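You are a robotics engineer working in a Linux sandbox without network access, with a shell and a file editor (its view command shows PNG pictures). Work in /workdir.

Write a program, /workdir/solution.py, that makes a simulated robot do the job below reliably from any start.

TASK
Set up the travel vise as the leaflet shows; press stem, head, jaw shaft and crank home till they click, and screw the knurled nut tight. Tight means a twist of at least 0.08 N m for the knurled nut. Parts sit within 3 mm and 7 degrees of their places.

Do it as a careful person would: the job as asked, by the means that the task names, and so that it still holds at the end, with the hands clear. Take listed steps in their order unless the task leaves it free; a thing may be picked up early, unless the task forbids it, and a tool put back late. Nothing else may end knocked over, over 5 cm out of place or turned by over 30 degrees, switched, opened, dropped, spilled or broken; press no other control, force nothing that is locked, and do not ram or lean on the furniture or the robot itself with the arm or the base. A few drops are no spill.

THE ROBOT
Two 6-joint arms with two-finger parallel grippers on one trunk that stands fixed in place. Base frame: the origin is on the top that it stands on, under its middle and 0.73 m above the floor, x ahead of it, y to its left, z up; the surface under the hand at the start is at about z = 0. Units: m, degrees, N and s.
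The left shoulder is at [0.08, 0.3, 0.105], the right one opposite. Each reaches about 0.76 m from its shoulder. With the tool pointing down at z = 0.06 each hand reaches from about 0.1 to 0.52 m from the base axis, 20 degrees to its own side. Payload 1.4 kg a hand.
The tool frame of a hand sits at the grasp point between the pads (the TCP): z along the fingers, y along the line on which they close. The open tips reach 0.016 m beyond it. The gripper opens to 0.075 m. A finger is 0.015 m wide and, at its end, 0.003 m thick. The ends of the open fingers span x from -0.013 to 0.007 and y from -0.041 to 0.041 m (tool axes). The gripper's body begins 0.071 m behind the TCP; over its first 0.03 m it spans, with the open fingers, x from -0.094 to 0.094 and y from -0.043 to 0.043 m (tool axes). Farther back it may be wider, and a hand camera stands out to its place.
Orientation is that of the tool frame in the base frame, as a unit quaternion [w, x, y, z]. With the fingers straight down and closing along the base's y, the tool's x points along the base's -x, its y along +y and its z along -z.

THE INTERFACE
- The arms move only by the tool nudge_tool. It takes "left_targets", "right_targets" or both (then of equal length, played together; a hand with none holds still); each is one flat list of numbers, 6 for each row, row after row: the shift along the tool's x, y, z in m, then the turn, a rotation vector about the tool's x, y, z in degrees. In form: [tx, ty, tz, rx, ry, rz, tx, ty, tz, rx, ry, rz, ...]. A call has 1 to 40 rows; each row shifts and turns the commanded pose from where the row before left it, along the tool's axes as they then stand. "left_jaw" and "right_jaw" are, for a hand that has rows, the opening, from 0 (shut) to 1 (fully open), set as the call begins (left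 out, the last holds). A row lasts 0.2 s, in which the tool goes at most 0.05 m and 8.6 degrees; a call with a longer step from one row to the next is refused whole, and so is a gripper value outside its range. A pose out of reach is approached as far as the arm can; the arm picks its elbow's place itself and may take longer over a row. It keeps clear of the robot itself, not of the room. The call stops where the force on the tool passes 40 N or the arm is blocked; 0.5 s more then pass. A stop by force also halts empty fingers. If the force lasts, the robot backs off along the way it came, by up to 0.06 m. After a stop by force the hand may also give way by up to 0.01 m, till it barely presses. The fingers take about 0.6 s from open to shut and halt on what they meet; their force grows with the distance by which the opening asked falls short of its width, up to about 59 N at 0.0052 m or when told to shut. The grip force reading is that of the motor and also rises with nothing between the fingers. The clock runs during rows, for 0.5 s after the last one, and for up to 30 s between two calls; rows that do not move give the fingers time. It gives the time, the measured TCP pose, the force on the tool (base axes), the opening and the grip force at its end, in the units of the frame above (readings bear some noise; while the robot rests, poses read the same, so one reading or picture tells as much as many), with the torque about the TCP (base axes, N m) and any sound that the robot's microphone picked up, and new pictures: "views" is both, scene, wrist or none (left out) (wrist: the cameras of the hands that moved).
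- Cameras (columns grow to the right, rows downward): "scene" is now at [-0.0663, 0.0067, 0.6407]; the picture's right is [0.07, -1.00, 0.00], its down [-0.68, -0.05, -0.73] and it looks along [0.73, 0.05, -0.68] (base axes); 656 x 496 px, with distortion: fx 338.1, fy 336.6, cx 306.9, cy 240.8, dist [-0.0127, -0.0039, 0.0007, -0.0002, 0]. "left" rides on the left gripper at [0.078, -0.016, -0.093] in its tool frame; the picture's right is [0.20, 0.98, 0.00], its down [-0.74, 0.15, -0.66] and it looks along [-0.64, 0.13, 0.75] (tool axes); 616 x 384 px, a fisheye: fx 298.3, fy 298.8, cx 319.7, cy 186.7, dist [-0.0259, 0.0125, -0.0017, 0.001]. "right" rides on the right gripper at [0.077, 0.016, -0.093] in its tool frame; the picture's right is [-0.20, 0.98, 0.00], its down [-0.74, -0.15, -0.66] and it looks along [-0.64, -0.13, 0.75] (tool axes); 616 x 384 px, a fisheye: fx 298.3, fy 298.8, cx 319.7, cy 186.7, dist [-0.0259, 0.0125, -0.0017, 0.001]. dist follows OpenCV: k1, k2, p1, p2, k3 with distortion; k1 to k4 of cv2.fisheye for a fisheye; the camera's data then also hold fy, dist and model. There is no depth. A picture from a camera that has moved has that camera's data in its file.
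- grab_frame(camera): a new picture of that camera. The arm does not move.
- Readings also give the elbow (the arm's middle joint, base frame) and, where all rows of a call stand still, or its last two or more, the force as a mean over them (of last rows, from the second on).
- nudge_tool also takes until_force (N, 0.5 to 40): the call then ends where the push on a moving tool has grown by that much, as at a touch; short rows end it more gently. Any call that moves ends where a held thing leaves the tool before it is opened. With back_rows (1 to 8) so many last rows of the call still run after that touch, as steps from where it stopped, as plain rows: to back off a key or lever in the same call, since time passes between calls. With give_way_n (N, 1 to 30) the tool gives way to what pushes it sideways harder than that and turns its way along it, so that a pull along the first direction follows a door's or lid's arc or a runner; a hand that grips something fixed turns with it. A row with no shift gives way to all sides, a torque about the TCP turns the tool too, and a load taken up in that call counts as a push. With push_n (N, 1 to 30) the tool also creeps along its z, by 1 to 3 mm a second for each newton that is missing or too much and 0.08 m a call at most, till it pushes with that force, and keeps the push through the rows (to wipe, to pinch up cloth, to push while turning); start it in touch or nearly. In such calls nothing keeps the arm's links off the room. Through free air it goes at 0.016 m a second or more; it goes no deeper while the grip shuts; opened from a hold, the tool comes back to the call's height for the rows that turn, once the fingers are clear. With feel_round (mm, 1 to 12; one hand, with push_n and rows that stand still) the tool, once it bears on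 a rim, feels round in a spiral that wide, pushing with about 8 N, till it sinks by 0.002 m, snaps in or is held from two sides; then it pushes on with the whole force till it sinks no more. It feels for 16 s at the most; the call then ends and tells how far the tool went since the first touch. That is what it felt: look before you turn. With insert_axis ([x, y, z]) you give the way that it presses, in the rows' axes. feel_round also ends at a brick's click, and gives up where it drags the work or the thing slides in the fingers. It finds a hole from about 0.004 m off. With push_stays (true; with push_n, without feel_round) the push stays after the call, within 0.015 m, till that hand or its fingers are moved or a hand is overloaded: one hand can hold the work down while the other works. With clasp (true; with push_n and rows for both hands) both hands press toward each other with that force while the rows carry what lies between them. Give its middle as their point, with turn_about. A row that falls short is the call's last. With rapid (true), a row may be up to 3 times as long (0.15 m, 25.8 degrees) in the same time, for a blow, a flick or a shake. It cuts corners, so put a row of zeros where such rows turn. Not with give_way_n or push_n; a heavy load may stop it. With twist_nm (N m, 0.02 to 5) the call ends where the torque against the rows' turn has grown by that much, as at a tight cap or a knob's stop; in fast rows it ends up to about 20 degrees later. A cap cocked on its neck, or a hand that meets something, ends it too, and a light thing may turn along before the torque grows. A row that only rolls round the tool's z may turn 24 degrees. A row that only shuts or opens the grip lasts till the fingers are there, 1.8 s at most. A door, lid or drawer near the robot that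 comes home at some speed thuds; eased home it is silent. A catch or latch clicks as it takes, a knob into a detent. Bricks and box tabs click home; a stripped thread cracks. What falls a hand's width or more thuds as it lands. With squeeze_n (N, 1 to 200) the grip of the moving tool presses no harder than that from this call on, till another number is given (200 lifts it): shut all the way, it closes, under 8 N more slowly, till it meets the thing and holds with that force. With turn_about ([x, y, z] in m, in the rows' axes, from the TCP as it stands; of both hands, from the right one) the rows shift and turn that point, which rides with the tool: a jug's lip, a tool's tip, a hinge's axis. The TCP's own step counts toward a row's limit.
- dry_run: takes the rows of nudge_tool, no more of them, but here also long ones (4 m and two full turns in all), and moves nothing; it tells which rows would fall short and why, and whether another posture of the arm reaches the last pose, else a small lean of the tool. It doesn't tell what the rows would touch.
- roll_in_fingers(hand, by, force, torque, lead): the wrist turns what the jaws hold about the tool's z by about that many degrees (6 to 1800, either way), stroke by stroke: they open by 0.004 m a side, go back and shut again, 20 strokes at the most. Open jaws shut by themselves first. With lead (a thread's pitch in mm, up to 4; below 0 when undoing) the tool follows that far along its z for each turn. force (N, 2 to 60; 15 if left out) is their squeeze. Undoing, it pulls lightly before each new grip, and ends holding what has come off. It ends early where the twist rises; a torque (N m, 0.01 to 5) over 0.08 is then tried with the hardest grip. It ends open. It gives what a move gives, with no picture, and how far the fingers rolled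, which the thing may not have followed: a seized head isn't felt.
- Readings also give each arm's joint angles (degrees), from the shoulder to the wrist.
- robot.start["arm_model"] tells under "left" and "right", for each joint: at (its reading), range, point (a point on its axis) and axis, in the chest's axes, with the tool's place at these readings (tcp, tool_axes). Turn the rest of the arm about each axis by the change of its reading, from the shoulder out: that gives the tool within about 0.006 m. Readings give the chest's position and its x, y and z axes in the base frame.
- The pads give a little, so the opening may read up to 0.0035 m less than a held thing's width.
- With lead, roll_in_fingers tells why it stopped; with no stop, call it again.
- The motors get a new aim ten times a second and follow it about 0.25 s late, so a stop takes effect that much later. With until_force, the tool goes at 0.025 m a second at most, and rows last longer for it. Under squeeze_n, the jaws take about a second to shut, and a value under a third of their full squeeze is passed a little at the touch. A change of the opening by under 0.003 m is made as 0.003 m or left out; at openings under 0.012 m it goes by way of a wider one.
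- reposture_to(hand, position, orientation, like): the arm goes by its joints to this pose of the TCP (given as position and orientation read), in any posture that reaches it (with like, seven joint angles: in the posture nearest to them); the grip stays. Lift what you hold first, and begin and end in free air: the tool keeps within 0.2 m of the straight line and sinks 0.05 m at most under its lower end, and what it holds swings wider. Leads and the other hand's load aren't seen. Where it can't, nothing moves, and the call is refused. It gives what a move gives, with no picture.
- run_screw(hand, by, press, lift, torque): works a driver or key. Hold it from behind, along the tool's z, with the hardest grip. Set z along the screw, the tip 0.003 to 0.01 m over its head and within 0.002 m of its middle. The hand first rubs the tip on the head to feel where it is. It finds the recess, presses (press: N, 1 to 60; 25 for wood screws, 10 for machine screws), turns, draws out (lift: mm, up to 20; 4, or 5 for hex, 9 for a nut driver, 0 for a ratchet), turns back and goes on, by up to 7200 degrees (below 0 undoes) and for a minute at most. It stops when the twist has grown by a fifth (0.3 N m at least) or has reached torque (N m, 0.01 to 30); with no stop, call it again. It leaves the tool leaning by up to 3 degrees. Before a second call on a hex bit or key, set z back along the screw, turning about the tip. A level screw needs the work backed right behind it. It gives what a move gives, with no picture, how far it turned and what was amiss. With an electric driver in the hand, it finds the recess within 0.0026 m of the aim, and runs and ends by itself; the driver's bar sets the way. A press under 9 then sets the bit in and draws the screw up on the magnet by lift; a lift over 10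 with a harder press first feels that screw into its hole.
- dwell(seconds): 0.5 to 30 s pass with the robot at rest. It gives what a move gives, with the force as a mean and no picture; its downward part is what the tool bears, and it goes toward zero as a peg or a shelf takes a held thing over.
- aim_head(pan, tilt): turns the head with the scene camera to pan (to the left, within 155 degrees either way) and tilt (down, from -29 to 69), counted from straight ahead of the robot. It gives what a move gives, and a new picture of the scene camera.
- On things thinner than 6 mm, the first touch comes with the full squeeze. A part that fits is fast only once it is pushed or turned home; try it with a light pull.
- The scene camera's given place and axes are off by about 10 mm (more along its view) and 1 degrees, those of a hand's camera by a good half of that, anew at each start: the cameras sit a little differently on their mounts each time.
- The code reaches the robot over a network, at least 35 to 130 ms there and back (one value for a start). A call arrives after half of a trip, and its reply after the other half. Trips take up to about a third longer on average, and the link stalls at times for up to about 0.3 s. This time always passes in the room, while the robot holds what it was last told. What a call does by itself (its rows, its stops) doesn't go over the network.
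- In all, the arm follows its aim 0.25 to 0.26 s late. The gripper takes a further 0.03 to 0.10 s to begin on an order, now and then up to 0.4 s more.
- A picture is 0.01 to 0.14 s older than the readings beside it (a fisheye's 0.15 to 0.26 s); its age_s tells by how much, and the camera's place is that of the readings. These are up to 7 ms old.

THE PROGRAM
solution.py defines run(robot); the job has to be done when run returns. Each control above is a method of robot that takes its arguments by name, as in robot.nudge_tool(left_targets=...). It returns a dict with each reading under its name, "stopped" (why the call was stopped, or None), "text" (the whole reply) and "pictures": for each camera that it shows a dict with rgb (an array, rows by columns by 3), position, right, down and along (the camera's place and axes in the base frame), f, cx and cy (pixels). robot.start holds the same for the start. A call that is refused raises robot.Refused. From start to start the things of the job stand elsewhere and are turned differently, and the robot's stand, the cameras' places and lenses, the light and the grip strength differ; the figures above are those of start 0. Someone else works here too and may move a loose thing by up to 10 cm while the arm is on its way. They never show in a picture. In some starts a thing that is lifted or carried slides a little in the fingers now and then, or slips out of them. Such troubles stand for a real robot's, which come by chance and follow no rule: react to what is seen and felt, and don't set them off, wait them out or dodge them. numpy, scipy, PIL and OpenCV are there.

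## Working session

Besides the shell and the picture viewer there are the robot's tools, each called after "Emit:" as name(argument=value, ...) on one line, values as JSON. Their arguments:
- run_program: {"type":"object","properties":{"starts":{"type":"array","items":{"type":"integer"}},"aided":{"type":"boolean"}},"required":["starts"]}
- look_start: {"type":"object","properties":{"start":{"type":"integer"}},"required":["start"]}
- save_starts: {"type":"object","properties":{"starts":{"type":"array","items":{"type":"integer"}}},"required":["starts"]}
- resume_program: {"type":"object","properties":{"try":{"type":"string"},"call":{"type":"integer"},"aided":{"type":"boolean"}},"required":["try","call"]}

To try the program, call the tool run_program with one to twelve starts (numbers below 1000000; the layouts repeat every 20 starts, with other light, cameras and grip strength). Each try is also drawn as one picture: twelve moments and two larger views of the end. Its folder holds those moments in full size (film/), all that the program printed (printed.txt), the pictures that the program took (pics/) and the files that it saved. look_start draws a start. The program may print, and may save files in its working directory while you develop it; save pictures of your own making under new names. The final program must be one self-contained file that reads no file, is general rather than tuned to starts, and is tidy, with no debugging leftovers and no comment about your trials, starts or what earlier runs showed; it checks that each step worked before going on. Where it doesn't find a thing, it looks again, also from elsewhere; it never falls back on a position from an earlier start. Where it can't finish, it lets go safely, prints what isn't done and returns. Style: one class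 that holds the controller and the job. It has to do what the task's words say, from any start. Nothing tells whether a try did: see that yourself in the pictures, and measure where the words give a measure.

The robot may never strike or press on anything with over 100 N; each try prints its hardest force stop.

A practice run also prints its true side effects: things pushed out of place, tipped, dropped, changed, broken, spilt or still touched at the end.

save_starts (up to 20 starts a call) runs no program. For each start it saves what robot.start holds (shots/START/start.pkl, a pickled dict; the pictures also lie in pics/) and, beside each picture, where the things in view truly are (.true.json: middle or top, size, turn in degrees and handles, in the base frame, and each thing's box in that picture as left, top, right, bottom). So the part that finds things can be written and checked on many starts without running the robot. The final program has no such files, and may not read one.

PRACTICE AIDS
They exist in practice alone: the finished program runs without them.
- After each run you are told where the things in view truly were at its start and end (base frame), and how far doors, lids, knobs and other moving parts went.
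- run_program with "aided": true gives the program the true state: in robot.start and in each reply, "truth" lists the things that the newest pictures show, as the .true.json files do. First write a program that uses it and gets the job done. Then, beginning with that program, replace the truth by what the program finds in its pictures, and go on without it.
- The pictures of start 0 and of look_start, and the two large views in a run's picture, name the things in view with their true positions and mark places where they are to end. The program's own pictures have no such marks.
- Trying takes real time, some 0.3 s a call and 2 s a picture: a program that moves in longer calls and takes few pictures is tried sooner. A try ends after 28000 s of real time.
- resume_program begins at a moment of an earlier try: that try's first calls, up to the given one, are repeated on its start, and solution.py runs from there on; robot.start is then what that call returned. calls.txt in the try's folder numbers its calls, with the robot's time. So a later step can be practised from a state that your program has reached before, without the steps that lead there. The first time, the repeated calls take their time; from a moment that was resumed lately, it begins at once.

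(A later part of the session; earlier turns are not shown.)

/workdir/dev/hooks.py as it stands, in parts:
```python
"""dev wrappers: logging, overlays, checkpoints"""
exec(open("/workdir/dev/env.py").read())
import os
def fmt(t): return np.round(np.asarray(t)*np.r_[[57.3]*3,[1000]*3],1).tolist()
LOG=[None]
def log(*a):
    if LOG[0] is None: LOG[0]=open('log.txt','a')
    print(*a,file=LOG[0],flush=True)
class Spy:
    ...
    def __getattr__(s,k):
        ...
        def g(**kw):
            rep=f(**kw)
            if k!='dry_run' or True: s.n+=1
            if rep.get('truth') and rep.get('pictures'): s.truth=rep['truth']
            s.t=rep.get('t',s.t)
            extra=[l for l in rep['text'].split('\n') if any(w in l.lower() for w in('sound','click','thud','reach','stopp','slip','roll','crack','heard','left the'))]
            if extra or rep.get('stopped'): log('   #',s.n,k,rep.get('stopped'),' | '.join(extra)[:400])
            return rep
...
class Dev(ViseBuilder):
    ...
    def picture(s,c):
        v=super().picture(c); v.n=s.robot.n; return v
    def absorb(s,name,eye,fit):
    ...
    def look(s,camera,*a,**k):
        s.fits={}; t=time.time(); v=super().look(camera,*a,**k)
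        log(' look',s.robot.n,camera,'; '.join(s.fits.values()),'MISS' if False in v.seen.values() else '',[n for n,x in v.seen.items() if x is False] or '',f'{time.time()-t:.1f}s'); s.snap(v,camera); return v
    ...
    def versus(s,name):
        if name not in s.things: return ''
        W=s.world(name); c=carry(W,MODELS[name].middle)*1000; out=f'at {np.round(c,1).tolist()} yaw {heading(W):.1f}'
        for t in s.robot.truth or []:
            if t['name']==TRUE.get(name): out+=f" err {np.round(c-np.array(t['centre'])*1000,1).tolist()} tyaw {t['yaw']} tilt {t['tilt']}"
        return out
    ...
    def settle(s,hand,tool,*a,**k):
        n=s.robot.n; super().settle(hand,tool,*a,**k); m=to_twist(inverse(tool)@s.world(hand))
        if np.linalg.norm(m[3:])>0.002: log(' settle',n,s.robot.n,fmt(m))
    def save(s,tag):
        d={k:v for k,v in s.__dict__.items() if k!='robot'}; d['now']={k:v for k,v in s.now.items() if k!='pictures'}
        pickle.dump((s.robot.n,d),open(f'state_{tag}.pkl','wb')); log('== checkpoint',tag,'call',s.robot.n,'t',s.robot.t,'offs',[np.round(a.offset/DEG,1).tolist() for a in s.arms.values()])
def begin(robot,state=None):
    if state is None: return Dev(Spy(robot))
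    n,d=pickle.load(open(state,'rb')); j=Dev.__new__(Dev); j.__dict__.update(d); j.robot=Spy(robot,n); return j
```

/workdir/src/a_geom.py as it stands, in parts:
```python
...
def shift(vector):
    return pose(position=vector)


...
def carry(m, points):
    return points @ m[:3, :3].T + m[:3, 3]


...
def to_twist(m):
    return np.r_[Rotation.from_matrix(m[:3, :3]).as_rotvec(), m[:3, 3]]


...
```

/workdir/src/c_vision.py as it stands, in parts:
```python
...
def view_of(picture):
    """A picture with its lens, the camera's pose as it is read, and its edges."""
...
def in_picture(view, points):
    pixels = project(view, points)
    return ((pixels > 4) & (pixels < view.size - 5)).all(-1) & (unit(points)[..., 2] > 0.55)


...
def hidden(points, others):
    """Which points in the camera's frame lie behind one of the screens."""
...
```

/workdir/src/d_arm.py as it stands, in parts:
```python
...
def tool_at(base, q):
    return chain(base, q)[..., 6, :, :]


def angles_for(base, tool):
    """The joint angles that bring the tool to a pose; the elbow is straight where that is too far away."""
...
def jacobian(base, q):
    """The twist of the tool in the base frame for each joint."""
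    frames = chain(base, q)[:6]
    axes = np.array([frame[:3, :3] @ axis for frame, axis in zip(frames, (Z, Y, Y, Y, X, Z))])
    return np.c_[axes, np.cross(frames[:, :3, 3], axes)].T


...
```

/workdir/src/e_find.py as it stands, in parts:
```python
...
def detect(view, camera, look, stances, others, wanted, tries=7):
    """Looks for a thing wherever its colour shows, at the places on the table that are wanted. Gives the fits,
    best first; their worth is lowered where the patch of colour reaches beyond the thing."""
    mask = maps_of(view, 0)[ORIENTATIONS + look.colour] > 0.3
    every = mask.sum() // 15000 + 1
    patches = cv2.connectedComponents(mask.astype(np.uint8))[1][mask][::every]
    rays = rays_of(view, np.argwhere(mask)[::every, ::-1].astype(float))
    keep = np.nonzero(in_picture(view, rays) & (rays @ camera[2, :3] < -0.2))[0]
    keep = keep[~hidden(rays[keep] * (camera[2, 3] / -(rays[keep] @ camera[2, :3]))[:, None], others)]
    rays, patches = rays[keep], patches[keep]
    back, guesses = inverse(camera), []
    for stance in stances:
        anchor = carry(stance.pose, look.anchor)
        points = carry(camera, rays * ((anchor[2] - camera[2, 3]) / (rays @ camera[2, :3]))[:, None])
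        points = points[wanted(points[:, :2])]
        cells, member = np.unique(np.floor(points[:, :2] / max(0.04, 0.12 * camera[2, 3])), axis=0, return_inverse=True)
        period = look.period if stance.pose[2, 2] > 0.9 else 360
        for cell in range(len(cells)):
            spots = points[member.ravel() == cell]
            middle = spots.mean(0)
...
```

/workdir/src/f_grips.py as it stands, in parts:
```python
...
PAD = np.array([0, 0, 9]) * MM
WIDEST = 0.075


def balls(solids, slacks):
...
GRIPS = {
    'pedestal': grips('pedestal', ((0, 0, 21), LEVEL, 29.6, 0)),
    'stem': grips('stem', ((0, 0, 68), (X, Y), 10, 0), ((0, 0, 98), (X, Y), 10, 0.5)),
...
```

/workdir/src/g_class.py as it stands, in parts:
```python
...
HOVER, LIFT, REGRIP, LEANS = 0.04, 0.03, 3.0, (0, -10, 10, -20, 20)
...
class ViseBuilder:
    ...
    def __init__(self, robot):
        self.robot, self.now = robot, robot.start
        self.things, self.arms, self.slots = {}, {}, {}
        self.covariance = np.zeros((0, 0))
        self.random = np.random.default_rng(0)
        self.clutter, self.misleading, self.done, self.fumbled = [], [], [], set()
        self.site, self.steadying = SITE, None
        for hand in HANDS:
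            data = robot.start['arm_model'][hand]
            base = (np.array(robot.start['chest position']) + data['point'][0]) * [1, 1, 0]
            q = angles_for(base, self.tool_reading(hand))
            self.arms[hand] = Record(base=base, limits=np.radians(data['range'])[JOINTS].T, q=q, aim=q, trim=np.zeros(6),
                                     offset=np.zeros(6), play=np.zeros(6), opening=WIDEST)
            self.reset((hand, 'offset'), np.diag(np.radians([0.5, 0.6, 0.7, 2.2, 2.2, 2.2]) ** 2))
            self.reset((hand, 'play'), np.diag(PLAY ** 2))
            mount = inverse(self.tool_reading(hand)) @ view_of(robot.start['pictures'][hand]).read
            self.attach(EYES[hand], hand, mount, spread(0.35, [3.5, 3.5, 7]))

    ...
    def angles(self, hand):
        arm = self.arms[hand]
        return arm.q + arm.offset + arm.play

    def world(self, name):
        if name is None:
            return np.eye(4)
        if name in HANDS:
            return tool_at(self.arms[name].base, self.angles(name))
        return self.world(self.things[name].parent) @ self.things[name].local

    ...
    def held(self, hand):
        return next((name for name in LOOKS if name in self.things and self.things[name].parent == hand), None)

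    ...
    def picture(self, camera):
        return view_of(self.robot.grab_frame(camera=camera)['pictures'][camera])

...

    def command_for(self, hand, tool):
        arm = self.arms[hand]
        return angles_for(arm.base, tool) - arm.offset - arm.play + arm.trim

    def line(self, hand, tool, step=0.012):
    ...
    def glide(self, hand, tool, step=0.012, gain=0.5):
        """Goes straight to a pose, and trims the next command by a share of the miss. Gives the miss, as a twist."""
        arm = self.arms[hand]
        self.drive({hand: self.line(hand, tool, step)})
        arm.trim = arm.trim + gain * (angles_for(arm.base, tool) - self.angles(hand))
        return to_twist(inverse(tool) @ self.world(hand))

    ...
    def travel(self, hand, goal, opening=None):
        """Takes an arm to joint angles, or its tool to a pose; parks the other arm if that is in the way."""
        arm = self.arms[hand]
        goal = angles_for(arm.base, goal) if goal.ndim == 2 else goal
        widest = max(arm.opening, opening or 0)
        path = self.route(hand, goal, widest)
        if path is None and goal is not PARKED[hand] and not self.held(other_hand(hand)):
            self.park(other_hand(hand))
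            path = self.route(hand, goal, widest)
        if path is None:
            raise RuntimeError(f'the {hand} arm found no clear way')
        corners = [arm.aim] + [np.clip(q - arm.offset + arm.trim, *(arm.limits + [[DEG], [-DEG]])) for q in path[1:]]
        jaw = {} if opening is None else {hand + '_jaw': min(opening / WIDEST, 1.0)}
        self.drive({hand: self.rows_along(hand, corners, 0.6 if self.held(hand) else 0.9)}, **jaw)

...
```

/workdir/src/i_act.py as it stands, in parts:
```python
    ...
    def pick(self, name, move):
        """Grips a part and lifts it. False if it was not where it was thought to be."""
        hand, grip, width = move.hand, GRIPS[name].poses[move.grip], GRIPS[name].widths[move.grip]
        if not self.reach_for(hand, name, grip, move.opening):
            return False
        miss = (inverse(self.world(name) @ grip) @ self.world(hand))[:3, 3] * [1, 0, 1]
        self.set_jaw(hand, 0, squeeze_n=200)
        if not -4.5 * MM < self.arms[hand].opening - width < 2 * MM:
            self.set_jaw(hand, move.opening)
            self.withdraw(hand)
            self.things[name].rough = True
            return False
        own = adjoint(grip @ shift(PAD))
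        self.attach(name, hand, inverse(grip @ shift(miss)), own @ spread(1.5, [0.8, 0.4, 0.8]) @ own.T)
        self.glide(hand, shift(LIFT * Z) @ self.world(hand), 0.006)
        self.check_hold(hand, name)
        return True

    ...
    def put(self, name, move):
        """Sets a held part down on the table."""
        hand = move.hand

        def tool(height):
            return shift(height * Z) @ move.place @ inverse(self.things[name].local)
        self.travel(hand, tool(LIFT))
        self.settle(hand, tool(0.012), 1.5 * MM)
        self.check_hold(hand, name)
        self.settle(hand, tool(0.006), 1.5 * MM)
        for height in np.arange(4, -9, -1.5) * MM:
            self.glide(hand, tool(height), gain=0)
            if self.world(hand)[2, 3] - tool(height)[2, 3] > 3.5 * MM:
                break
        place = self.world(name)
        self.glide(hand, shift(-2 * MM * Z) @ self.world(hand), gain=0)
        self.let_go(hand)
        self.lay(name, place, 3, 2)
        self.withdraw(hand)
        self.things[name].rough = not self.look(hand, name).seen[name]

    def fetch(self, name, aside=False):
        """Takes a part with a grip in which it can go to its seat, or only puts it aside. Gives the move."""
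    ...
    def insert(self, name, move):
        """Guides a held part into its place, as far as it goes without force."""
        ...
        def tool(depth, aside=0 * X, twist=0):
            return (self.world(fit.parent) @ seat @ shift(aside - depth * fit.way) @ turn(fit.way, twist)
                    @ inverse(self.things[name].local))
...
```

Emit:
run_program(starts=[0], aided=true)

```text
start 0: the program ran to its end; ended at 37 s after 16 calls; force stops 0; side effects: none; picture: runs/010_start0/film.png
truly, at the start (base frame, m): vise pedestal middle [0.458, -0.019, 0.016], turned -177.0 degrees; brass sleeve middle [0.467, 0.079, 0.018], turned -114.0 degrees; bobbin rest middle [0.292, 0.137, 0.023], turned 70.0 degrees; sight screen middle [0.45, -0.23, 0.033], turned 129.0 degrees; square stem middle [0.485, 0.17, 0.06], turned -90.0 degrees; vise head middle [0.345, -0.186, 0.011], turned -93.0 degrees; jaw shaft middle [0.305, -0.03, 0.024], turned 90.0 degrees; rotary crank middle [0.421, 0.211, 0.008], turned 131.0 degrees; knurled nut middle [0.373, -0.12, 0.007], turned -169.0 degrees; sun gear middle [0.39, 0.315, 0.021], turned -80.0 degrees; crank knob middle [0.318, 0.312, 0.01], turned -90.0 degrees; planet gear middle [0.475, 0.325, 0.006], turned -67.0 degrees; planet gear middle [0.405, 0.39, 0.006], turned -44.0 degrees; crank arm middle [0.314, 0.397, 0.009], turned -102.0 degrees; planet gear middle [0.485, 0.405, 0.006], turned -90.0 degrees; pin cap middle [0.303, 0.49, 0.006], turned -90.0 degrees
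truly, at the end (base frame, m): vise pedestal middle [0.41, 0.037, 0.016], turned -139.0 degrees; brass sleeve middle [0.511, 0.119, 0.018], turned -141.0 degrees; bobbin rest middle [0.292, 0.137, 0.023], turned 70.0 degrees; sight screen middle [0.45, -0.23, 0.033], turned 129.0 degrees; square stem middle [0.485, 0.17, 0.06], turned -90.0 degrees; vise head middle [0.345, -0.186, 0.011], turned -93.0 degrees; jaw shaft middle [0.305, -0.03, 0.024], turned 90.0 degrees; rotary crank middle [0.421, 0.211, 0.008], turned 131.0 degrees; knurled nut middle [0.373, -0.12, 0.007], turned -169.0 degrees; crank arm middle [0.314, 0.397, 0.009], turned -102.0 degrees; crank knob middle [0.318, 0.312, 0.01], turned -90.0 degrees; pin cap middle [0.303, 0.49, 0.006], turned -90.0 degrees; sun gear middle [0.39, 0.315, 0.021], turned -80.0 degrees; planet gear middle [0.405, 0.39, 0.006], turned -44.0 degrees; pin cap middle [0.299, 0.545, 0.006], turned -90.0 degrees; gear base middle [0.41, 0.54, 0.018], turned -90.0 degrees
```

```bash
cd /workdir/runs; d=$(ls -d * | tail -1); echo $d; tail -n +10 $d/log.txt
```

```text
010_start0
== checkpoint overview call 2 t 4.7 offs [[0.0, 0.0, 0.0, 0.0, 0.0, 0.0], [0.0, 0.0, 0.0, 0.0, 0.0, 0.0]]
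 look 4 right    0.9s
 spot 4 right pedestal True pede 0.89/0.92 d19.0,1.4 at [454.7, -21.9, 16.0] yaw -178.4 err [-3.3, -2.9, 0.0] tyaw -177.0 tilt 0 0.6s
PLAN pedestal right grip 230 seat 0 cost 0.0 open 46 q [34.0, 50.0, 54.0, 59.0, 101.0, 31.0] -> [66.0, -2.0, 129.0, 35.0, 82.0, -23.0] [170.0, -40.0, 0.0] 0.0s
 look 7 right pede 0.80/0.77 d3.2,0.7   0.7s
 look 9 right pede 0.82/0.79 d1.5,0.6   0.9s
 jaw 13 right 0 -> 30.5 59.4
 look 15 right pede 0.78/0.78 d0.3,5.1   0.8s
   # 16 nudge_tool stopped in row 16 (right hand): the held thing left the tool; the commanded pose is now the measured one stopped in row 16 (right hand): the held thing left the tool; the commanded pose is now the measured one
Traceback (most recent call last):
  File "solution.py", line 7, in run
    m=j.fetch('pedestal'); j.put('pedestal',m); j.done.append('pedestal'); log(j.versus('pedestal')); j.save('pedestal')
                           ~~~~~^^^^^^^^^^^^^^
  File "/tmp/src_157289353.py", line 1490, in put
    self.travel(hand, tool(LIFT))
    ~~~~~~~~~~~^^^^^^^^^^^^^^^^^^
  File "/tmp/src_157289353.py", line 1223, in travel
    self.drive({hand: self.rows_along(hand, corners, 0.6 if self.held(hand) else 0.9)}, **jaw)
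    ~~~~~~~~~~^^^^^^^^^^^^^^^^^^^^^^^^^^^^^^^^^^^^^^^^^^^^^^^^^^^^^^^^^^^^^^^^^^^^^^^^^^^^^^^^
  File "/tmp/src_157289353.py", line 1068, in drive
    raise RuntimeError(self.now['stopped'] or 'a pose was out of reach')
RuntimeError: stopped in row 16 (right hand): the held thing left the tool; the commanded pose is now the measured one
```

```bash
cd /workdir/runs/010_start0; python -c "
import cv2,numpy as np
ims=[cv2.resize(cv2.imread(f),None,fx=.75,fy=.75,interpolation=cv2.INTER_AREA) for f in ['o004_rights.jpg','o007_right.jpg','o009_right.jpg','o015_right.jpg']]
cv2.imwrite('/workdir/v/a.jpg',np.vstack([np.hstack(ims[:2]),np.hstack(ims[2:])]))"; cat calls.txt | cut -c1-150; wc -l /tmp/src_157289353.py
```

```text
1 3.5 s nudge_tool
2 4.7 s aim_head
3 22.1 s nudge_tool
4 22.2 s grab_frame
5 25.1 s nudge_tool
6 25.9 s nudge_tool
7 26.0 s grab_frame
8 27.1 s nudge_tool
9 27.2 s grab_frame
10 28.7 s nudge_tool
11 29.5 s nudge_tool
12 30.3 s nudge_tool
13 31.3 s nudge_tool
14 33.1 s nudge_tool
15 33.1 s grab_frame
16 37.0 s nudge_tool
1556 /tmp/src_157289353.py
```

View /workdir/v/a.jpg

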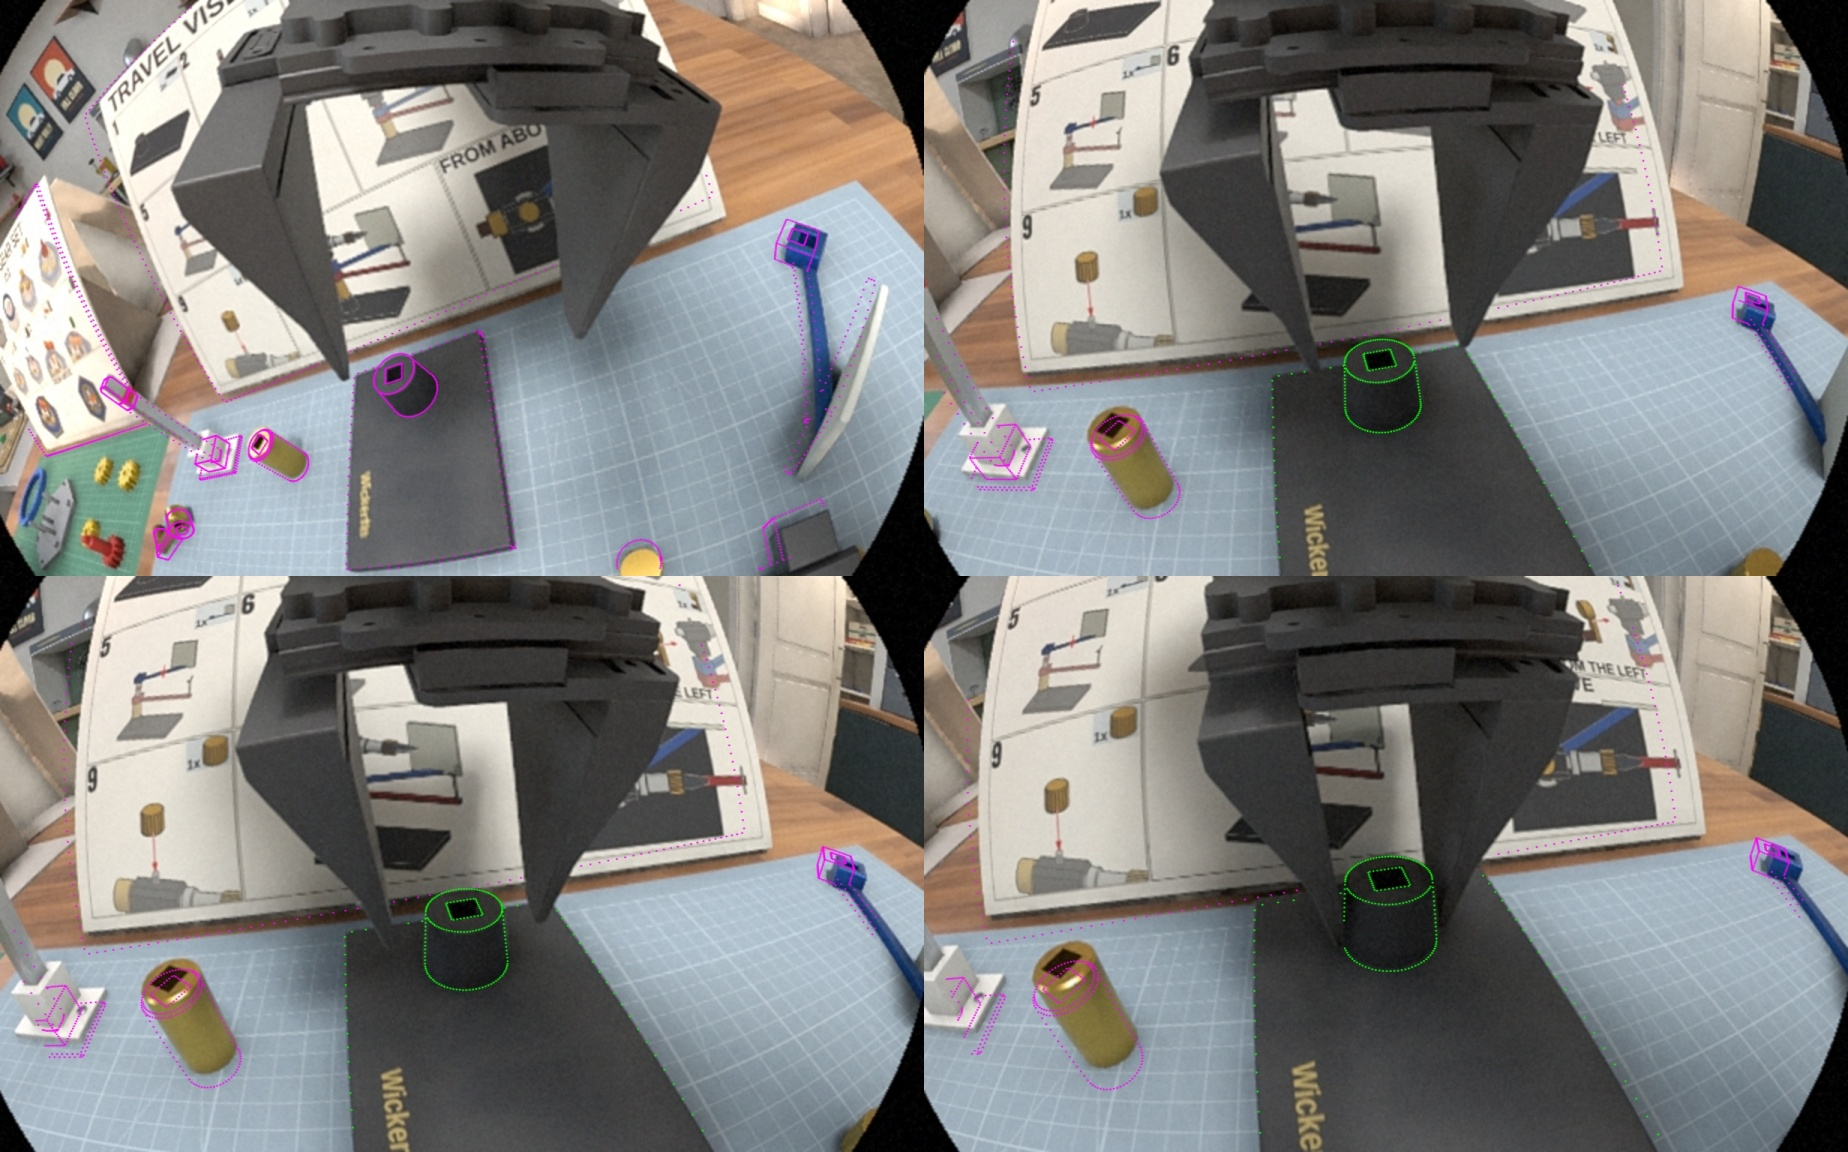

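View /workdir/runs/010_start0/film.png

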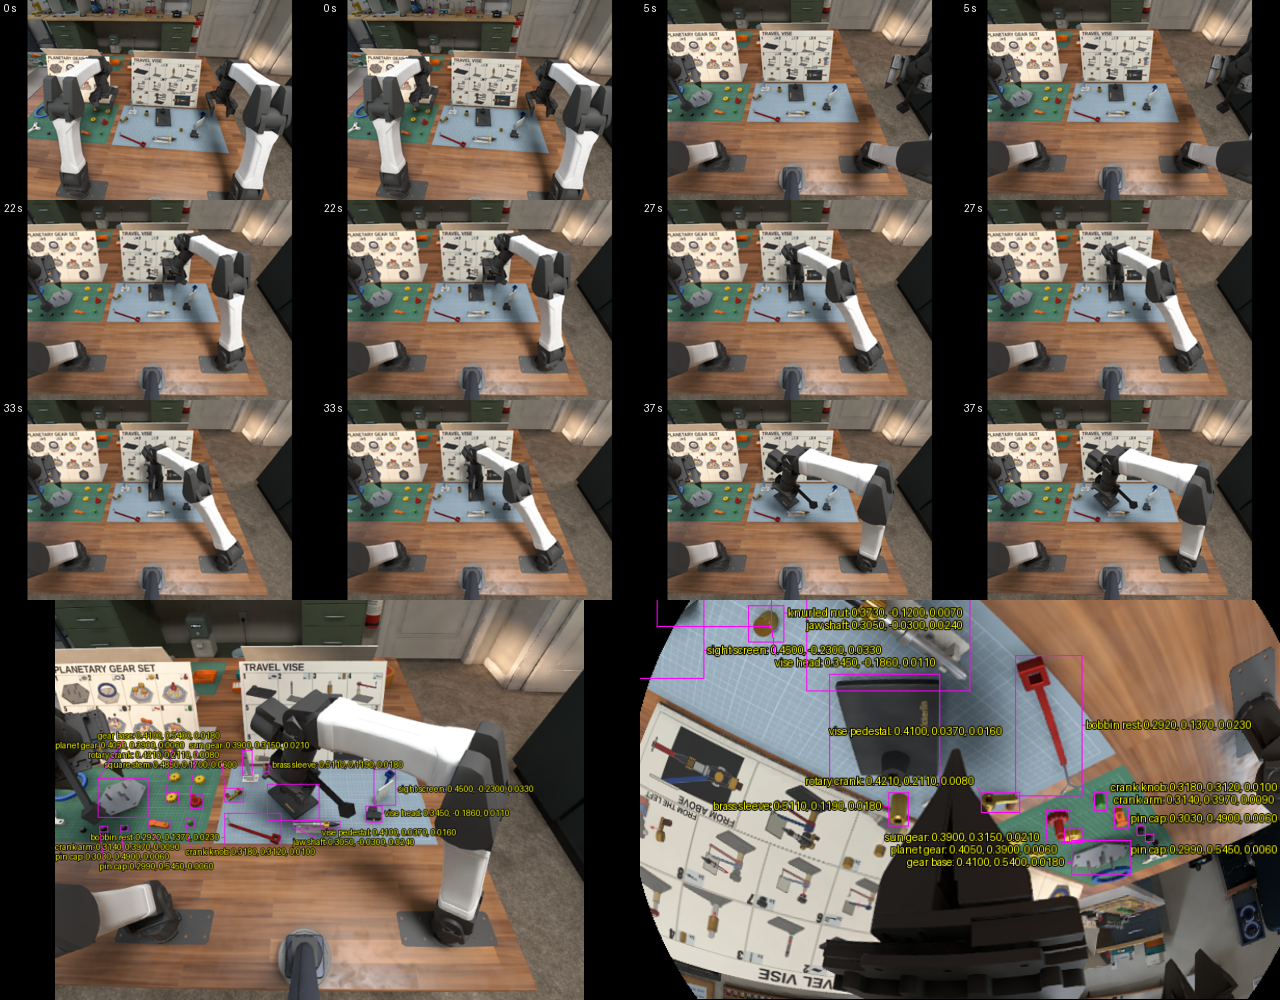

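```bash
cd /workdir/src; sed -i "s|'pedestal': grips('pedestal', ((0, 0, 21), LEVEL, 29.6, 0)),|'pedestal': grips('pedestal', ((0, 0, 19), (X,), 30, 0), ((0, 0, 19), around(Z, X, (-10, 10)), 30, 0.5)),|" f_grips.py
cat > /workdir/solution.py <<'E'
import sys; sys.path.insert(0,'/workdir/dev')
from hooks import *
def run(robot):
    j=begin(robot,'/workdir/runs/010_start0/state_overview.pkl')
    try:
        m=j.fetch('pedestal'); h=m.hand; arm=j.arms[h]; t0=arm.trim.copy()
        T=shift([0,0,.05])@j.world(h); j.settle(h,T,.001,8); j.look(h,'pedestal')
        J=jacobian(arm.base,j.angles(h)); c=carry(j.world('pedestal'),np.array([.033,0,.005]))
        log('trim',(arm.trim-t0)/DEG,'per N',J.T@np.r_[np.cross(c,Z),Z]/STIFFNESS/DEG, 'pose',fmt(to_twist(j.world('pedestal'))))
        log(j.robot.dwell(seconds=1)['text'])
        j.put('pedestal',m); j.done.append('pedestal'); log(j.versus('pedestal')); j.save('pedestal')
        m=j.fetch('stem'); j.save('stemheld'); j.insert('stem',m); j.save('stemin')
    except Exception:
        import traceback; log(traceback.format_exc())
E
cat > /workdir/dev/last.sh <<'E'
#!/bin/bash
cd /workdir/runs; d=$(ls -d * | tail -1); echo $d $(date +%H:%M); grep -v "^ spot 2 scene" $d/log.txt | cut -c1-${1:-260}
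E
cat > /workdir/dev/m.py <<'E'
"""montage: m.py run n n n ... (overlay numbers)"""
import sys,glob,cv2,numpy as np
d=glob.glob(f'/workdir/runs/{sys.argv[1]}*')[0]; ims=[]
for n in sys.argv[2:]:
    f=sorted(glob.glob(f'{d}/o{int(n):03d}_*.jpg'))[-1]; im=cv2.imread(f)
    if 'scene' in f: im=cv2.resize(im,(1016,768))[:,108:908]
    else: im=im[:,216:1016]
    im=cv2.resize(im,(600,576),interpolation=cv2.INTER_AREA); cv2.putText(im,n,(5,20),0,.7,(0,255,255),2); ims.append(im)
c=min(3,len(ims)) if len(ims)!=4 else 2
while len(ims)%c: ims.append(ims[0]*0)
cv2.imwrite('/workdir/v/a.jpg',np.vstack([np.hstack(ims[i:i+c]) for i in range(0,len(ims),c)]))
E
chmod +x /workdir/dev/last.sh
```

```text
(no output)
```

Emit:
resume_program(try="runs/010_start0", call=2, aided=true)

```text
start 0: the program ran to its end; ended at 162 s after 93 calls; force stops 0; side effects: none; picture: runs/011_start0/film.png
truly, at the start (base frame, m): vise pedestal middle [0.458, -0.019, 0.016], turned -177.0 degrees; brass sleeve middle [0.467, 0.079, 0.018], turned -114.0 degrees; bobbin rest middle [0.292, 0.137, 0.023], turned 70.0 degrees; sight screen middle [0.45, -0.23, 0.033], turned 129.0 degrees; square stem middle [0.485, 0.17, 0.06], turned -90.0 degrees; vise head middle [0.345, -0.186, 0.011], turned -93.0 degrees; jaw shaft middle [0.305, -0.03, 0.024], turned 90.0 degrees; rotary crank middle [0.421, 0.211, 0.008], turned 131.0 degrees; knurled nut middle [0.373, -0.12, 0.007], turned -169.0 degrees; sun gear middle [0.39, 0.315, 0.021], turned -80.0 degrees; crank knob middle [0.318, 0.312, 0.01], turned -90.0 degrees; planet gear middle [0.475, 0.325, 0.006], turned -67.0 degrees; planet gear middle [0.405, 0.39, 0.006], turned -44.0 degrees; crank arm middle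 [0.314, 0.397, 0.009], turned -102.0 degrees; planet gear middle [0.485, 0.405, 0.006], turned -90.0 degrees; pin cap middle [0.303, 0.49, 0.006], turned -90.0 degrees
truly, at the end (base frame, m): vise pedestal middle [0.178, -0.074, 0.016], turned -89.0 degrees; brass sleeve middle [0.467, 0.079, 0.018], turned -114.0 degrees; bobbin rest middle [0.292, 0.137, 0.023], turned 70.0 degrees; sight screen middle [0.45, -0.23, 0.033], turned 129.0 degrees; square stem middle [0.485, 0.17, 0.06], turned -90.0 degrees; vise head middle [0.345, -0.186, 0.011], turned -93.0 degrees; jaw shaft middle [0.305, -0.03, 0.024], turned 90.0 degrees; rotary crank middle [0.421, 0.211, 0.008], turned 131.0 degrees; knurled nut middle [0.373, -0.12, 0.007], turned -169.0 degrees; sun gear middle [0.39, 0.315, 0.021], turned -80.0 degrees; planet gear middle [0.405, 0.39, 0.006], turned -44.0 degrees; planet gear middle [0.475, 0.325, 0.006], turned -67.0 degrees; planet gear middle [0.485, 0.405, 0.006], turned -90.0 degrees; crank knob middle [0.318, 0.312, 0.01], turned -90.0 degrees; crank arm middle [0.314, 0.397, 0.009], turned -102.0 degrees; gear base middle [0.41, 0.54, 0.018], turned -90.0 degrees
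```

```bash
/workdir/dev/last.sh
```

```text
011_start0 23:40
 look 4 right    0.9s
 spot 4 right pedestal True pede 0.89/0.91 d19.3,1.4 at [454.5, -21.6, 16.0] yaw -178.5 err [-3.5, -2.6, 0.0] tyaw -177.0 tilt 0 0.6s
PLAN pedestal right grip 92 seat 0 cost 0.8 open 46 q [22.0, 52.0, 57.0, 67.0, 70.0, 101.0] -> [53.0, 26.0, 101.0, 67.0, 77.0, 41.0] [170.0, -40.0, 0.0] 0.0s
 look 9 right pede 0.82/0.63 d3.7,0.5   0.8s
 look 12 right pede 0.86/0.68 d1.7,0.5   0.7s
 jaw 20 right 0 -> 30.8 59.2
 look 22 right pede 0.68/0.66 d2.7,4.7   0.7s
 look 29 right pede 0.80/0.54 d1.4,0.8   0.8s
trim [ 0.   -3.33  0.01  0.55 -3.94  0.18] per N [ 0.   -0.32 -0.17  0.1  -0.59  0.04] pose [-0.5, 2.8, 178.6, 488.4, -28.7, 52.2]
t: 36.5
left_position: [0.2582, 0.3917, 0.2626]
left_orientation: [0.293, -0.205, 0.932, 0.066]
left_force: [0.4, -0.8, -0.2]
left_mean force: [0.07, -0.11, 0.25]
left_ft_torque: [-0.03, 0.01, 0.01]
left_gripper_width: 0.0751
left_grasp_force: 0.0
left_joint angles: [-24.6, -25.1, 0.0, 94.9, 75.3, 90.2, 0.1]
left_elbow: [-0.024, 0.262, 0.3441]
right_position: [0.4908, -0.0243, 0.0836]
right_orientation: [-0.122, 0.63, 0.762, 0.087]
right_force: [2.3, 0.6, -7.9]
right_mean force: [1.98, 0.84, -7.88]
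right_ft_torque: [-0.04, -0.3, -0.02]
right_gripper_width: 0.0302
right_grasp_force: 59.0
right_joint angles: [22.5, 55.6, 0.0, 37.0, 85.1, 72.9, 102.0]
right_elbow: [0.28, -0.2093, 0.254]
chest position: [-0.0, 0.0, 0.1051]
chest axes: [[1.0, 0.0, -0.0001], [0.0, 1.0, 0.0], [0.0001, 0.0, 1.0]]
head pan, tilt: [0.0, 52.1]
 look 37 right pede 0.89/0.86 d0.9,1.3   1.0s
 jaw 47 right 36 -> 36.2 0.4
 jaw 48 right 46 -> 46.2 0.1
 look 50 right pede 0.82/0.79 d3.1,0.5   0.9s
at [170.6, -75.1, 16.0] yaw -90.5 err [-7.4, -1.1, 0.0] tyaw -89.0 tilt 0
== checkpoint pedestal call 50 t 60.0 offs [[0.0, 0.0, 0.0, 0.0, 0.0, 0.0], [-0.1, 0.0, 0.3, 0.6, 0.9, 0.1]]
 look 52 left    1.1s
 spot 52 left stem False None at [481.9, 167.7, 60.0] yaw -87.5 err [-3.1, -2.3, 0.0] tyaw -90.0 tilt 0 0.0s
 spot 55 scene stem False None  0.3s
 spot 56 scene stem False None  0.3s
 look 58 left    0.7s
 spot 58 left stem False None  0.5s
 look 60 right    1.0s
 spot 60 right stem True stem 0.55/0.72 d1.2,0.5 at [502.9, 165.7, 60.0] yaw -87.6 err [17.9, -4.3, 0.0] tyaw -90.0 tilt 0 0.7s
 look 62 left    0.7s
 spot 62 left stem False None at [502.9, 165.7, 60.0] yaw -87.6 err [17.9, -4.3, 0.0] tyaw -90.0 tilt 0 0.0s
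 look 64 left    0.9s
 spot 64 left stem False None  0.6s
 look 68 left pede 0.97/0.83 d11.0,3.5   1.1s
 spot 68 left stem False None  0.0s
 look 71 right    0.9s
 spot 71 right stem False None  0.5s
 look 74 left    0.7s
 spot 74 left stem False None  0.4s
 look 76 right    0.9s
 spot 76 right stem True stem 0.50/0.62 d3.5,1.9 at [483.2, 155.5, 60.0] yaw -93.6 err [-1.8, -14.5, -0.0] tyaw -90.0 tilt 0 0.4s
 look 78 left    0.7s
 spot 78 left stem False None at [483.2, 155.5, 60.0] yaw -93.6 err [-1.8, -14.5, -0.0] tyaw -90.0 tilt 0 0.0s
 look 80 left    0.7s
 spot 80 left stem False None  0.6s
 look 82 right    0.9s
 spot 82 right stem False None  0.0s
 look 84 left    0.7s
 spot 84 left stem False None  0.3s
 look 87 left    0.8s
 spot 87 left stem False None  0.2s
 look 89 right    0.7s
 spot 89 right stem False None  0.0s
 look 91 left    0.6s
 spot 91 left stem False None  0.2s
 look 93 right    0.9s
 spot 93 right stem False None  0.0s
 look 95 left    0.6s
 spot 95 left stem False None  0.2s
Traceback (most recent call last):
  File "solution.py", line 12, in run
    m=j.fetch('stem'); j.save('stemheld'); j.insert('stem',m); j.save('stemin')
  File "/tmp/src_958157355.py", line 1508, in fetch
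    self.find(name)
    ~~~~~~~~~^^^^^^
  File "/tmp/src_958157355.py", line 1434, in find
    raise RuntimeError(f'the {name} was not found')
RuntimeError: the stem was not found
```

```bash
cd /workdir; python dev/m.py 011 50 52 55 60 62 68; sed -n '20,24p;27,31p;48,58p' runs/011_start0/calls.txt | tr '\n' ';'; ls runs/011_start0/pics | grep png | tr '\n' ' '
```

```text
20 26.7 s nudge_tool;21 28.5 s nudge_tool;22 28.6 s grab_frame;23 30.2 s nudge_tool;24 31.2 s nudge_tool;27 33.9 s nudge_tool;28 34.7 s nudge_tool;29 34.7 s grab_frame;30 36.5 s dwell;31 44.0 s nudge_tool;48 58.0 s nudge_tool;49 60.0 s nudge_tool;50 60.1 s grab_frame;51 63.3 s nudge_tool;52 63.4 s grab_frame;53 66.6 s nudge_tool;54 70.6 s nudge_tool;55 70.7 s grab_frame;56 71.1 s grab_frame;57 75.7 s nudge_tool;58 75.7 s grab_frame;002_scene.png 004_right.png 010_right.png 013_right.png 025_right.png 033_right.png 042_right.png 057_right.png 060_left.png 064_scene.png 065_scene.png 067_left.png 070_right.png 072_left.png 075_left.png 081_left.png 086_right.png 090_left.png 093_right.png 095_left.png 097_left.png 100_right.png 102_left.png 106_left.png 108_right.png 110_left.png 113_right.png 115_left.png Traceback (most recent call last):
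  File "/workdir/dev/m.py", line 5, in <module>
    f=sorted(glob.glob(f'{d}/o{int(n):03d}_*.jpg'))[-1]; im=cv2.imread(f)
      ~~~~~~~~~~~~~~~~~~~~~~~~~~~~~~~~~~~~~~~~~~~~~^^^^
IndexError: list index out of range
```

View /workdir/v/a.jpg

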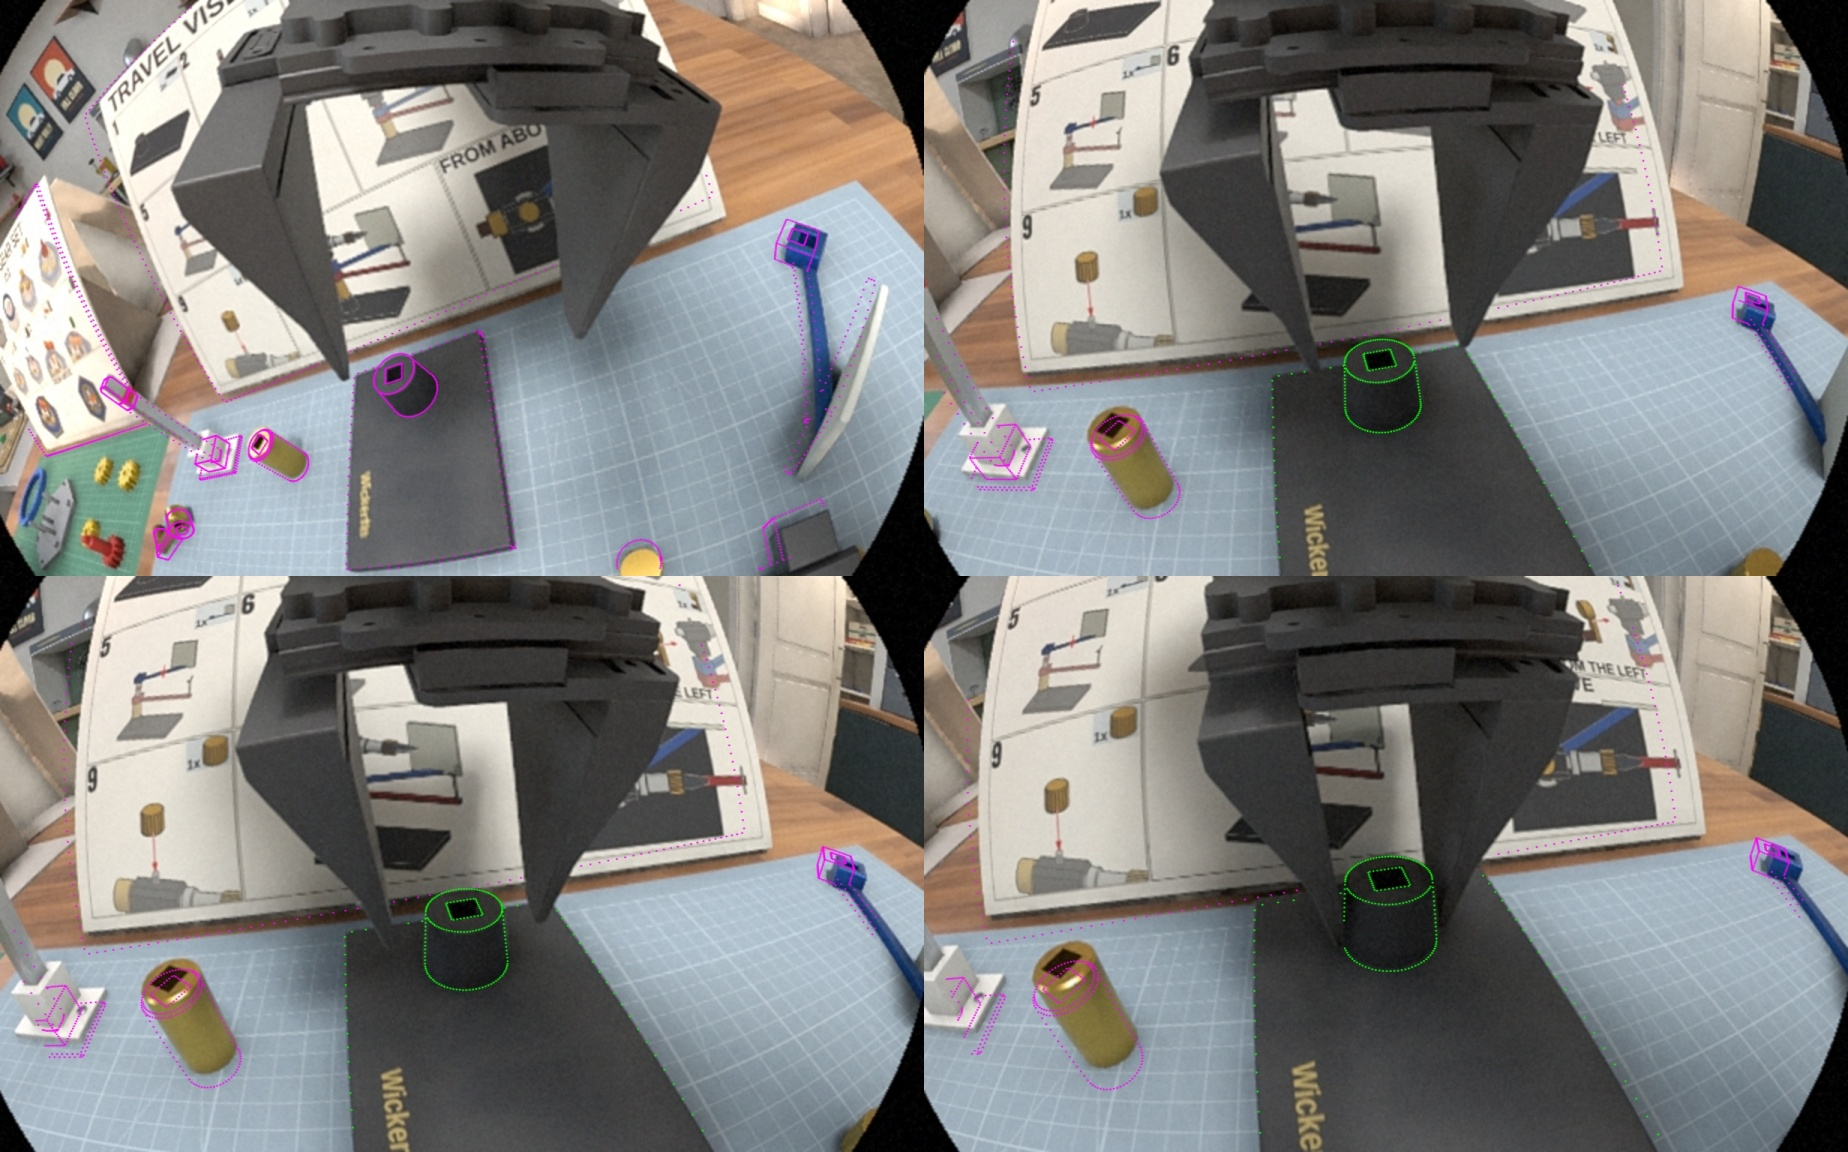

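```bash
cd /workdir; python - <<'E'
s=open('src/e_find.py').read()
s=s.replace('''    keep = np.nonzero(in_picture(view, rays) & (rays @ camera[2, :3] < -0.2))[0]
    keep = keep[~hidden(rays[keep] * (camera[2, 3] / -(rays[keep] @ camera[2, :3]))[:, None], others)]
    rays, patches = rays[keep], patches[keep]
''','''    keep = np.nonzero(in_picture(view, rays) & (rays @ camera[2, :3] < -0.2))[0]
    height = max(carry(stance.pose, look.anchor)[2] for stance in stances)
    keep = keep[~hidden(rays[keep] * ((height - camera[2, 3]) / (rays[keep] @ camera[2, :3]))[:, None], others)]
    rays, patches = rays[keep], patches[keep]
''')
open('src/e_find.py','w').write(s)
s=open('src/g_class.py').read()
s=s.replace('''    def command_for(self, hand, tool):
        arm = self.arms[hand]
        return angles_for(arm.base, tool) - arm.offset - arm.play + arm.trim
''','''    def give(self, hand, q, force, point):
        """The angles by which the soft joints give under a force at a point of the tool."""
        base = self.arms[hand].base
        return jacobian(base, q).T @ np.r_[np.cross(carry(tool_at(base, q), point), force), force] / STIFFNESS

    def command(self, hand, q):
        """The command that brings the joints to these angles with the load that the hand bears."""
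        arm, name = self.arms[hand], self.held(hand)
        sag = self.give(hand, q, -arm.burden * Z, carry(self.things[name].local, MODELS[name].middle)) if name else 0
        return q - arm.offset - arm.play + arm.trim - sag

    def command_for(self, hand, tool):
        return self.command(hand, angles_for(self.arms[hand].base, tool))
''')
s=s.replace("np.clip(q - arm.offset + arm.trim, *","np.clip(self.command(hand, q), *")
s=s.replace("play=np.zeros(6), opening=WIDEST)","play=np.zeros(6), opening=WIDEST, burden=0)")
open('src/g_class.py','w').write(s)
s=open('src/i_act.py').read()
s=s.replace('''        self.glide(hand, shift(LIFT * Z) @ self.world(hand), 0.006)
''','''        self.arms[hand].burden = WEIGHTS.get(name, 0.3)
        self.glide(hand, shift(LIFT * Z) @ self.world(hand), 0.006)
''')
s=s.replace('''        place = self.world(name)
        self.glide(hand, shift(-2 * MM * Z) @ self.world(hand), gain=0)
''','''        self.arms[hand].burden = 0
        self.glide(hand, shift(-2 * MM * Z) @ self.world(hand), gain=0)
        place = self.world(name)
''')
s=s.replace('''        arm = self.arms[hand]
        wrench = np.r_[np.cross(carry(tool, PAD), force), force]
        return self.command_for(hand, tool) + jacobian(arm.base, self.angles(hand)).T @ wrench / STIFFNESS
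''','''        return self.command_for(hand, tool) + self.give(hand, self.angles(hand), force, PAD)
''')
open('src/i_act.py','w').write(s)
s=open('src/f_grips.py').read()
s=s.replace("WIDEST = 0.075\n","WIDEST = 0.075\nWEIGHTS = {'pedestal': 7.5, 'stem': 0.8, 'sleeve': 0.8, 'shaft': 0.8}\n")
open('src/f_grips.py','w').write(s)
s=open('dev/m.py').read()
s=s.replace("d=glob","import os\nif os.path.exists('/workdir/v/a.jpg'): os.remove('/workdir/v/a.jpg')\nd=glob").replace("    f=sorted(glob.glob(f'{d}/o{int(n):03d}_*.jpg'))[-1];","    f=sorted(glob.glob(f'{d}/o{int(n):03d}_*.jpg'))\n    if not f: continue\n    f=f[-1];")
open('dev/m.py','w').write(s)
s=open('dev/hooks.py').read()
s=s.replace("v=super().picture(c); v.n=s.robot.n; return v","v=super().picture(c); v.n=s.robot.n; s.dump(f'p{v.n:03d}',(c,s.robot.last['pictures'][c])); return v")
s=s.replace("            s.t=rep.get('t',s.t)\n","            s.t=rep.get('t',s.t); s.last=rep\n")
s=s.replace('''    def save(s,tag):
        d={k:v for k,v in s.__dict__.items() if k!='robot'}; d['now']={k:v for k,v in s.now.items() if k!='pictures'}
        pickle.dump((s.robot.n,d),open(f'state_{tag}.pkl','wb')); log(''','''    def dump(s,tag,extra=None):
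        d={k:v for k,v in s.__dict__.items() if k!='robot'}; d['now']={k:v for k,v in s.now.items() if k!='pictures'}; d['extra']=extra
        pickle.dump((s.robot.n,d),open(f'state_{tag}.pkl','wb'))
    def save(s,tag):
        s.dump(tag); log(''')
s=s.replace("j.robot=Spy(robot,n); return j","j.robot=Spy(robot,n)\n    for a in j.arms.values(): a.burden=getattr(a,'burden',0)\n    return j")
s+='''
def replay(run,n):
    """offline: state and view at picture n"""
    f=glob.glob(f'/workdir/runs/{run}*/state_p{n:03d}.pkl')[0]; os.chdir('/workdir/v'); LOG[0]=sys.stdout
    j=begin(Record(start={},Refused=Exception),f); return j,j.extra[0],view_of(j.extra[1])
'''
open('dev/hooks.py','w').write(s)
E
cat > /workdir/solution.py <<'E'
import sys; sys.path.insert(0,'/workdir/dev')
from hooks import *
def run(robot):
    j=begin(robot,'/workdir/runs/010_start0/state_overview.pkl')
    try:
        m=j.fetch('pedestal')
        j.put('pedestal',m); j.done.append('pedestal'); log(j.versus('pedestal')); j.save('pedestal')
        m=j.fetch('stem'); j.move=m; j.save('stemheld'); j.insert('stem',m); j.save('stemin')
    except Exception:
        import traceback; log(traceback.format_exc())
E
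df -h /workdir | tail -1
```

```text
/dev/vda        252G  1.7G   80G   3% /
```

Emit:
resume_program(try="runs/010_start0", call=2, aided=true)

```text
start 0: the program ran to its end; ended at 86 s after 58 calls; force stops 0; side effects: tv stem is still touched; picture: runs/012_start0/film.png
truly, at the start (base frame, m): vise pedestal middle [0.458, -0.019, 0.016], turned -177.0 degrees; brass sleeve middle [0.467, 0.079, 0.018], turned -114.0 degrees; bobbin rest middle [0.292, 0.137, 0.023], turned 70.0 degrees; sight screen middle [0.45, -0.23, 0.033], turned 129.0 degrees; square stem middle [0.485, 0.17, 0.06], turned -90.0 degrees; vise head middle [0.345, -0.186, 0.011], turned -93.0 degrees; jaw shaft middle [0.305, -0.03, 0.024], turned 90.0 degrees; rotary crank middle [0.421, 0.211, 0.008], turned 131.0 degrees; knurled nut middle [0.373, -0.12, 0.007], turned -169.0 degrees; sun gear middle [0.39, 0.315, 0.021], turned -80.0 degrees; crank knob middle [0.318, 0.312, 0.01], turned -90.0 degrees; planet gear middle [0.475, 0.325, 0.006], turned -67.0 degrees; planet gear middle [0.405, 0.39, 0.006], turned -44.0 degrees; crank arm middle [0.314, 0.397, 0.009], turned -102.0 degrees; planet gear middle [0.485, 0.405, 0.006], turned -90.0 degrees; pin cap middle [0.303, 0.49, 0.006], turned -90.0 degrees
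truly, at the end (base frame, m): vise pedestal middle [0.179, -0.073, 0.016], turned -88.0 degrees; brass sleeve middle [0.467, 0.079, 0.018], turned -114.0 degrees; bobbin rest middle [0.292, 0.137, 0.023], turned 70.0 degrees; sight screen middle [0.45, -0.23, 0.033], turned 129.0 degrees; square stem middle [0.198, -0.013, 0.123], turned -175.0 degrees; vise head middle [0.345, -0.186, 0.011], turned -93.0 degrees; jaw shaft middle [0.305, -0.03, 0.024], turned 90.0 degrees; rotary crank middle [0.421, 0.211, 0.008], turned 131.0 degrees; knurled nut middle [0.373, -0.12, 0.007], turned -169.0 degrees; travel vise leaflet middle [0.644, -0.02, 0.133], turned -90.0 degrees; crank arm middle [0.314, 0.397, 0.009], turned -102.0 degrees
```

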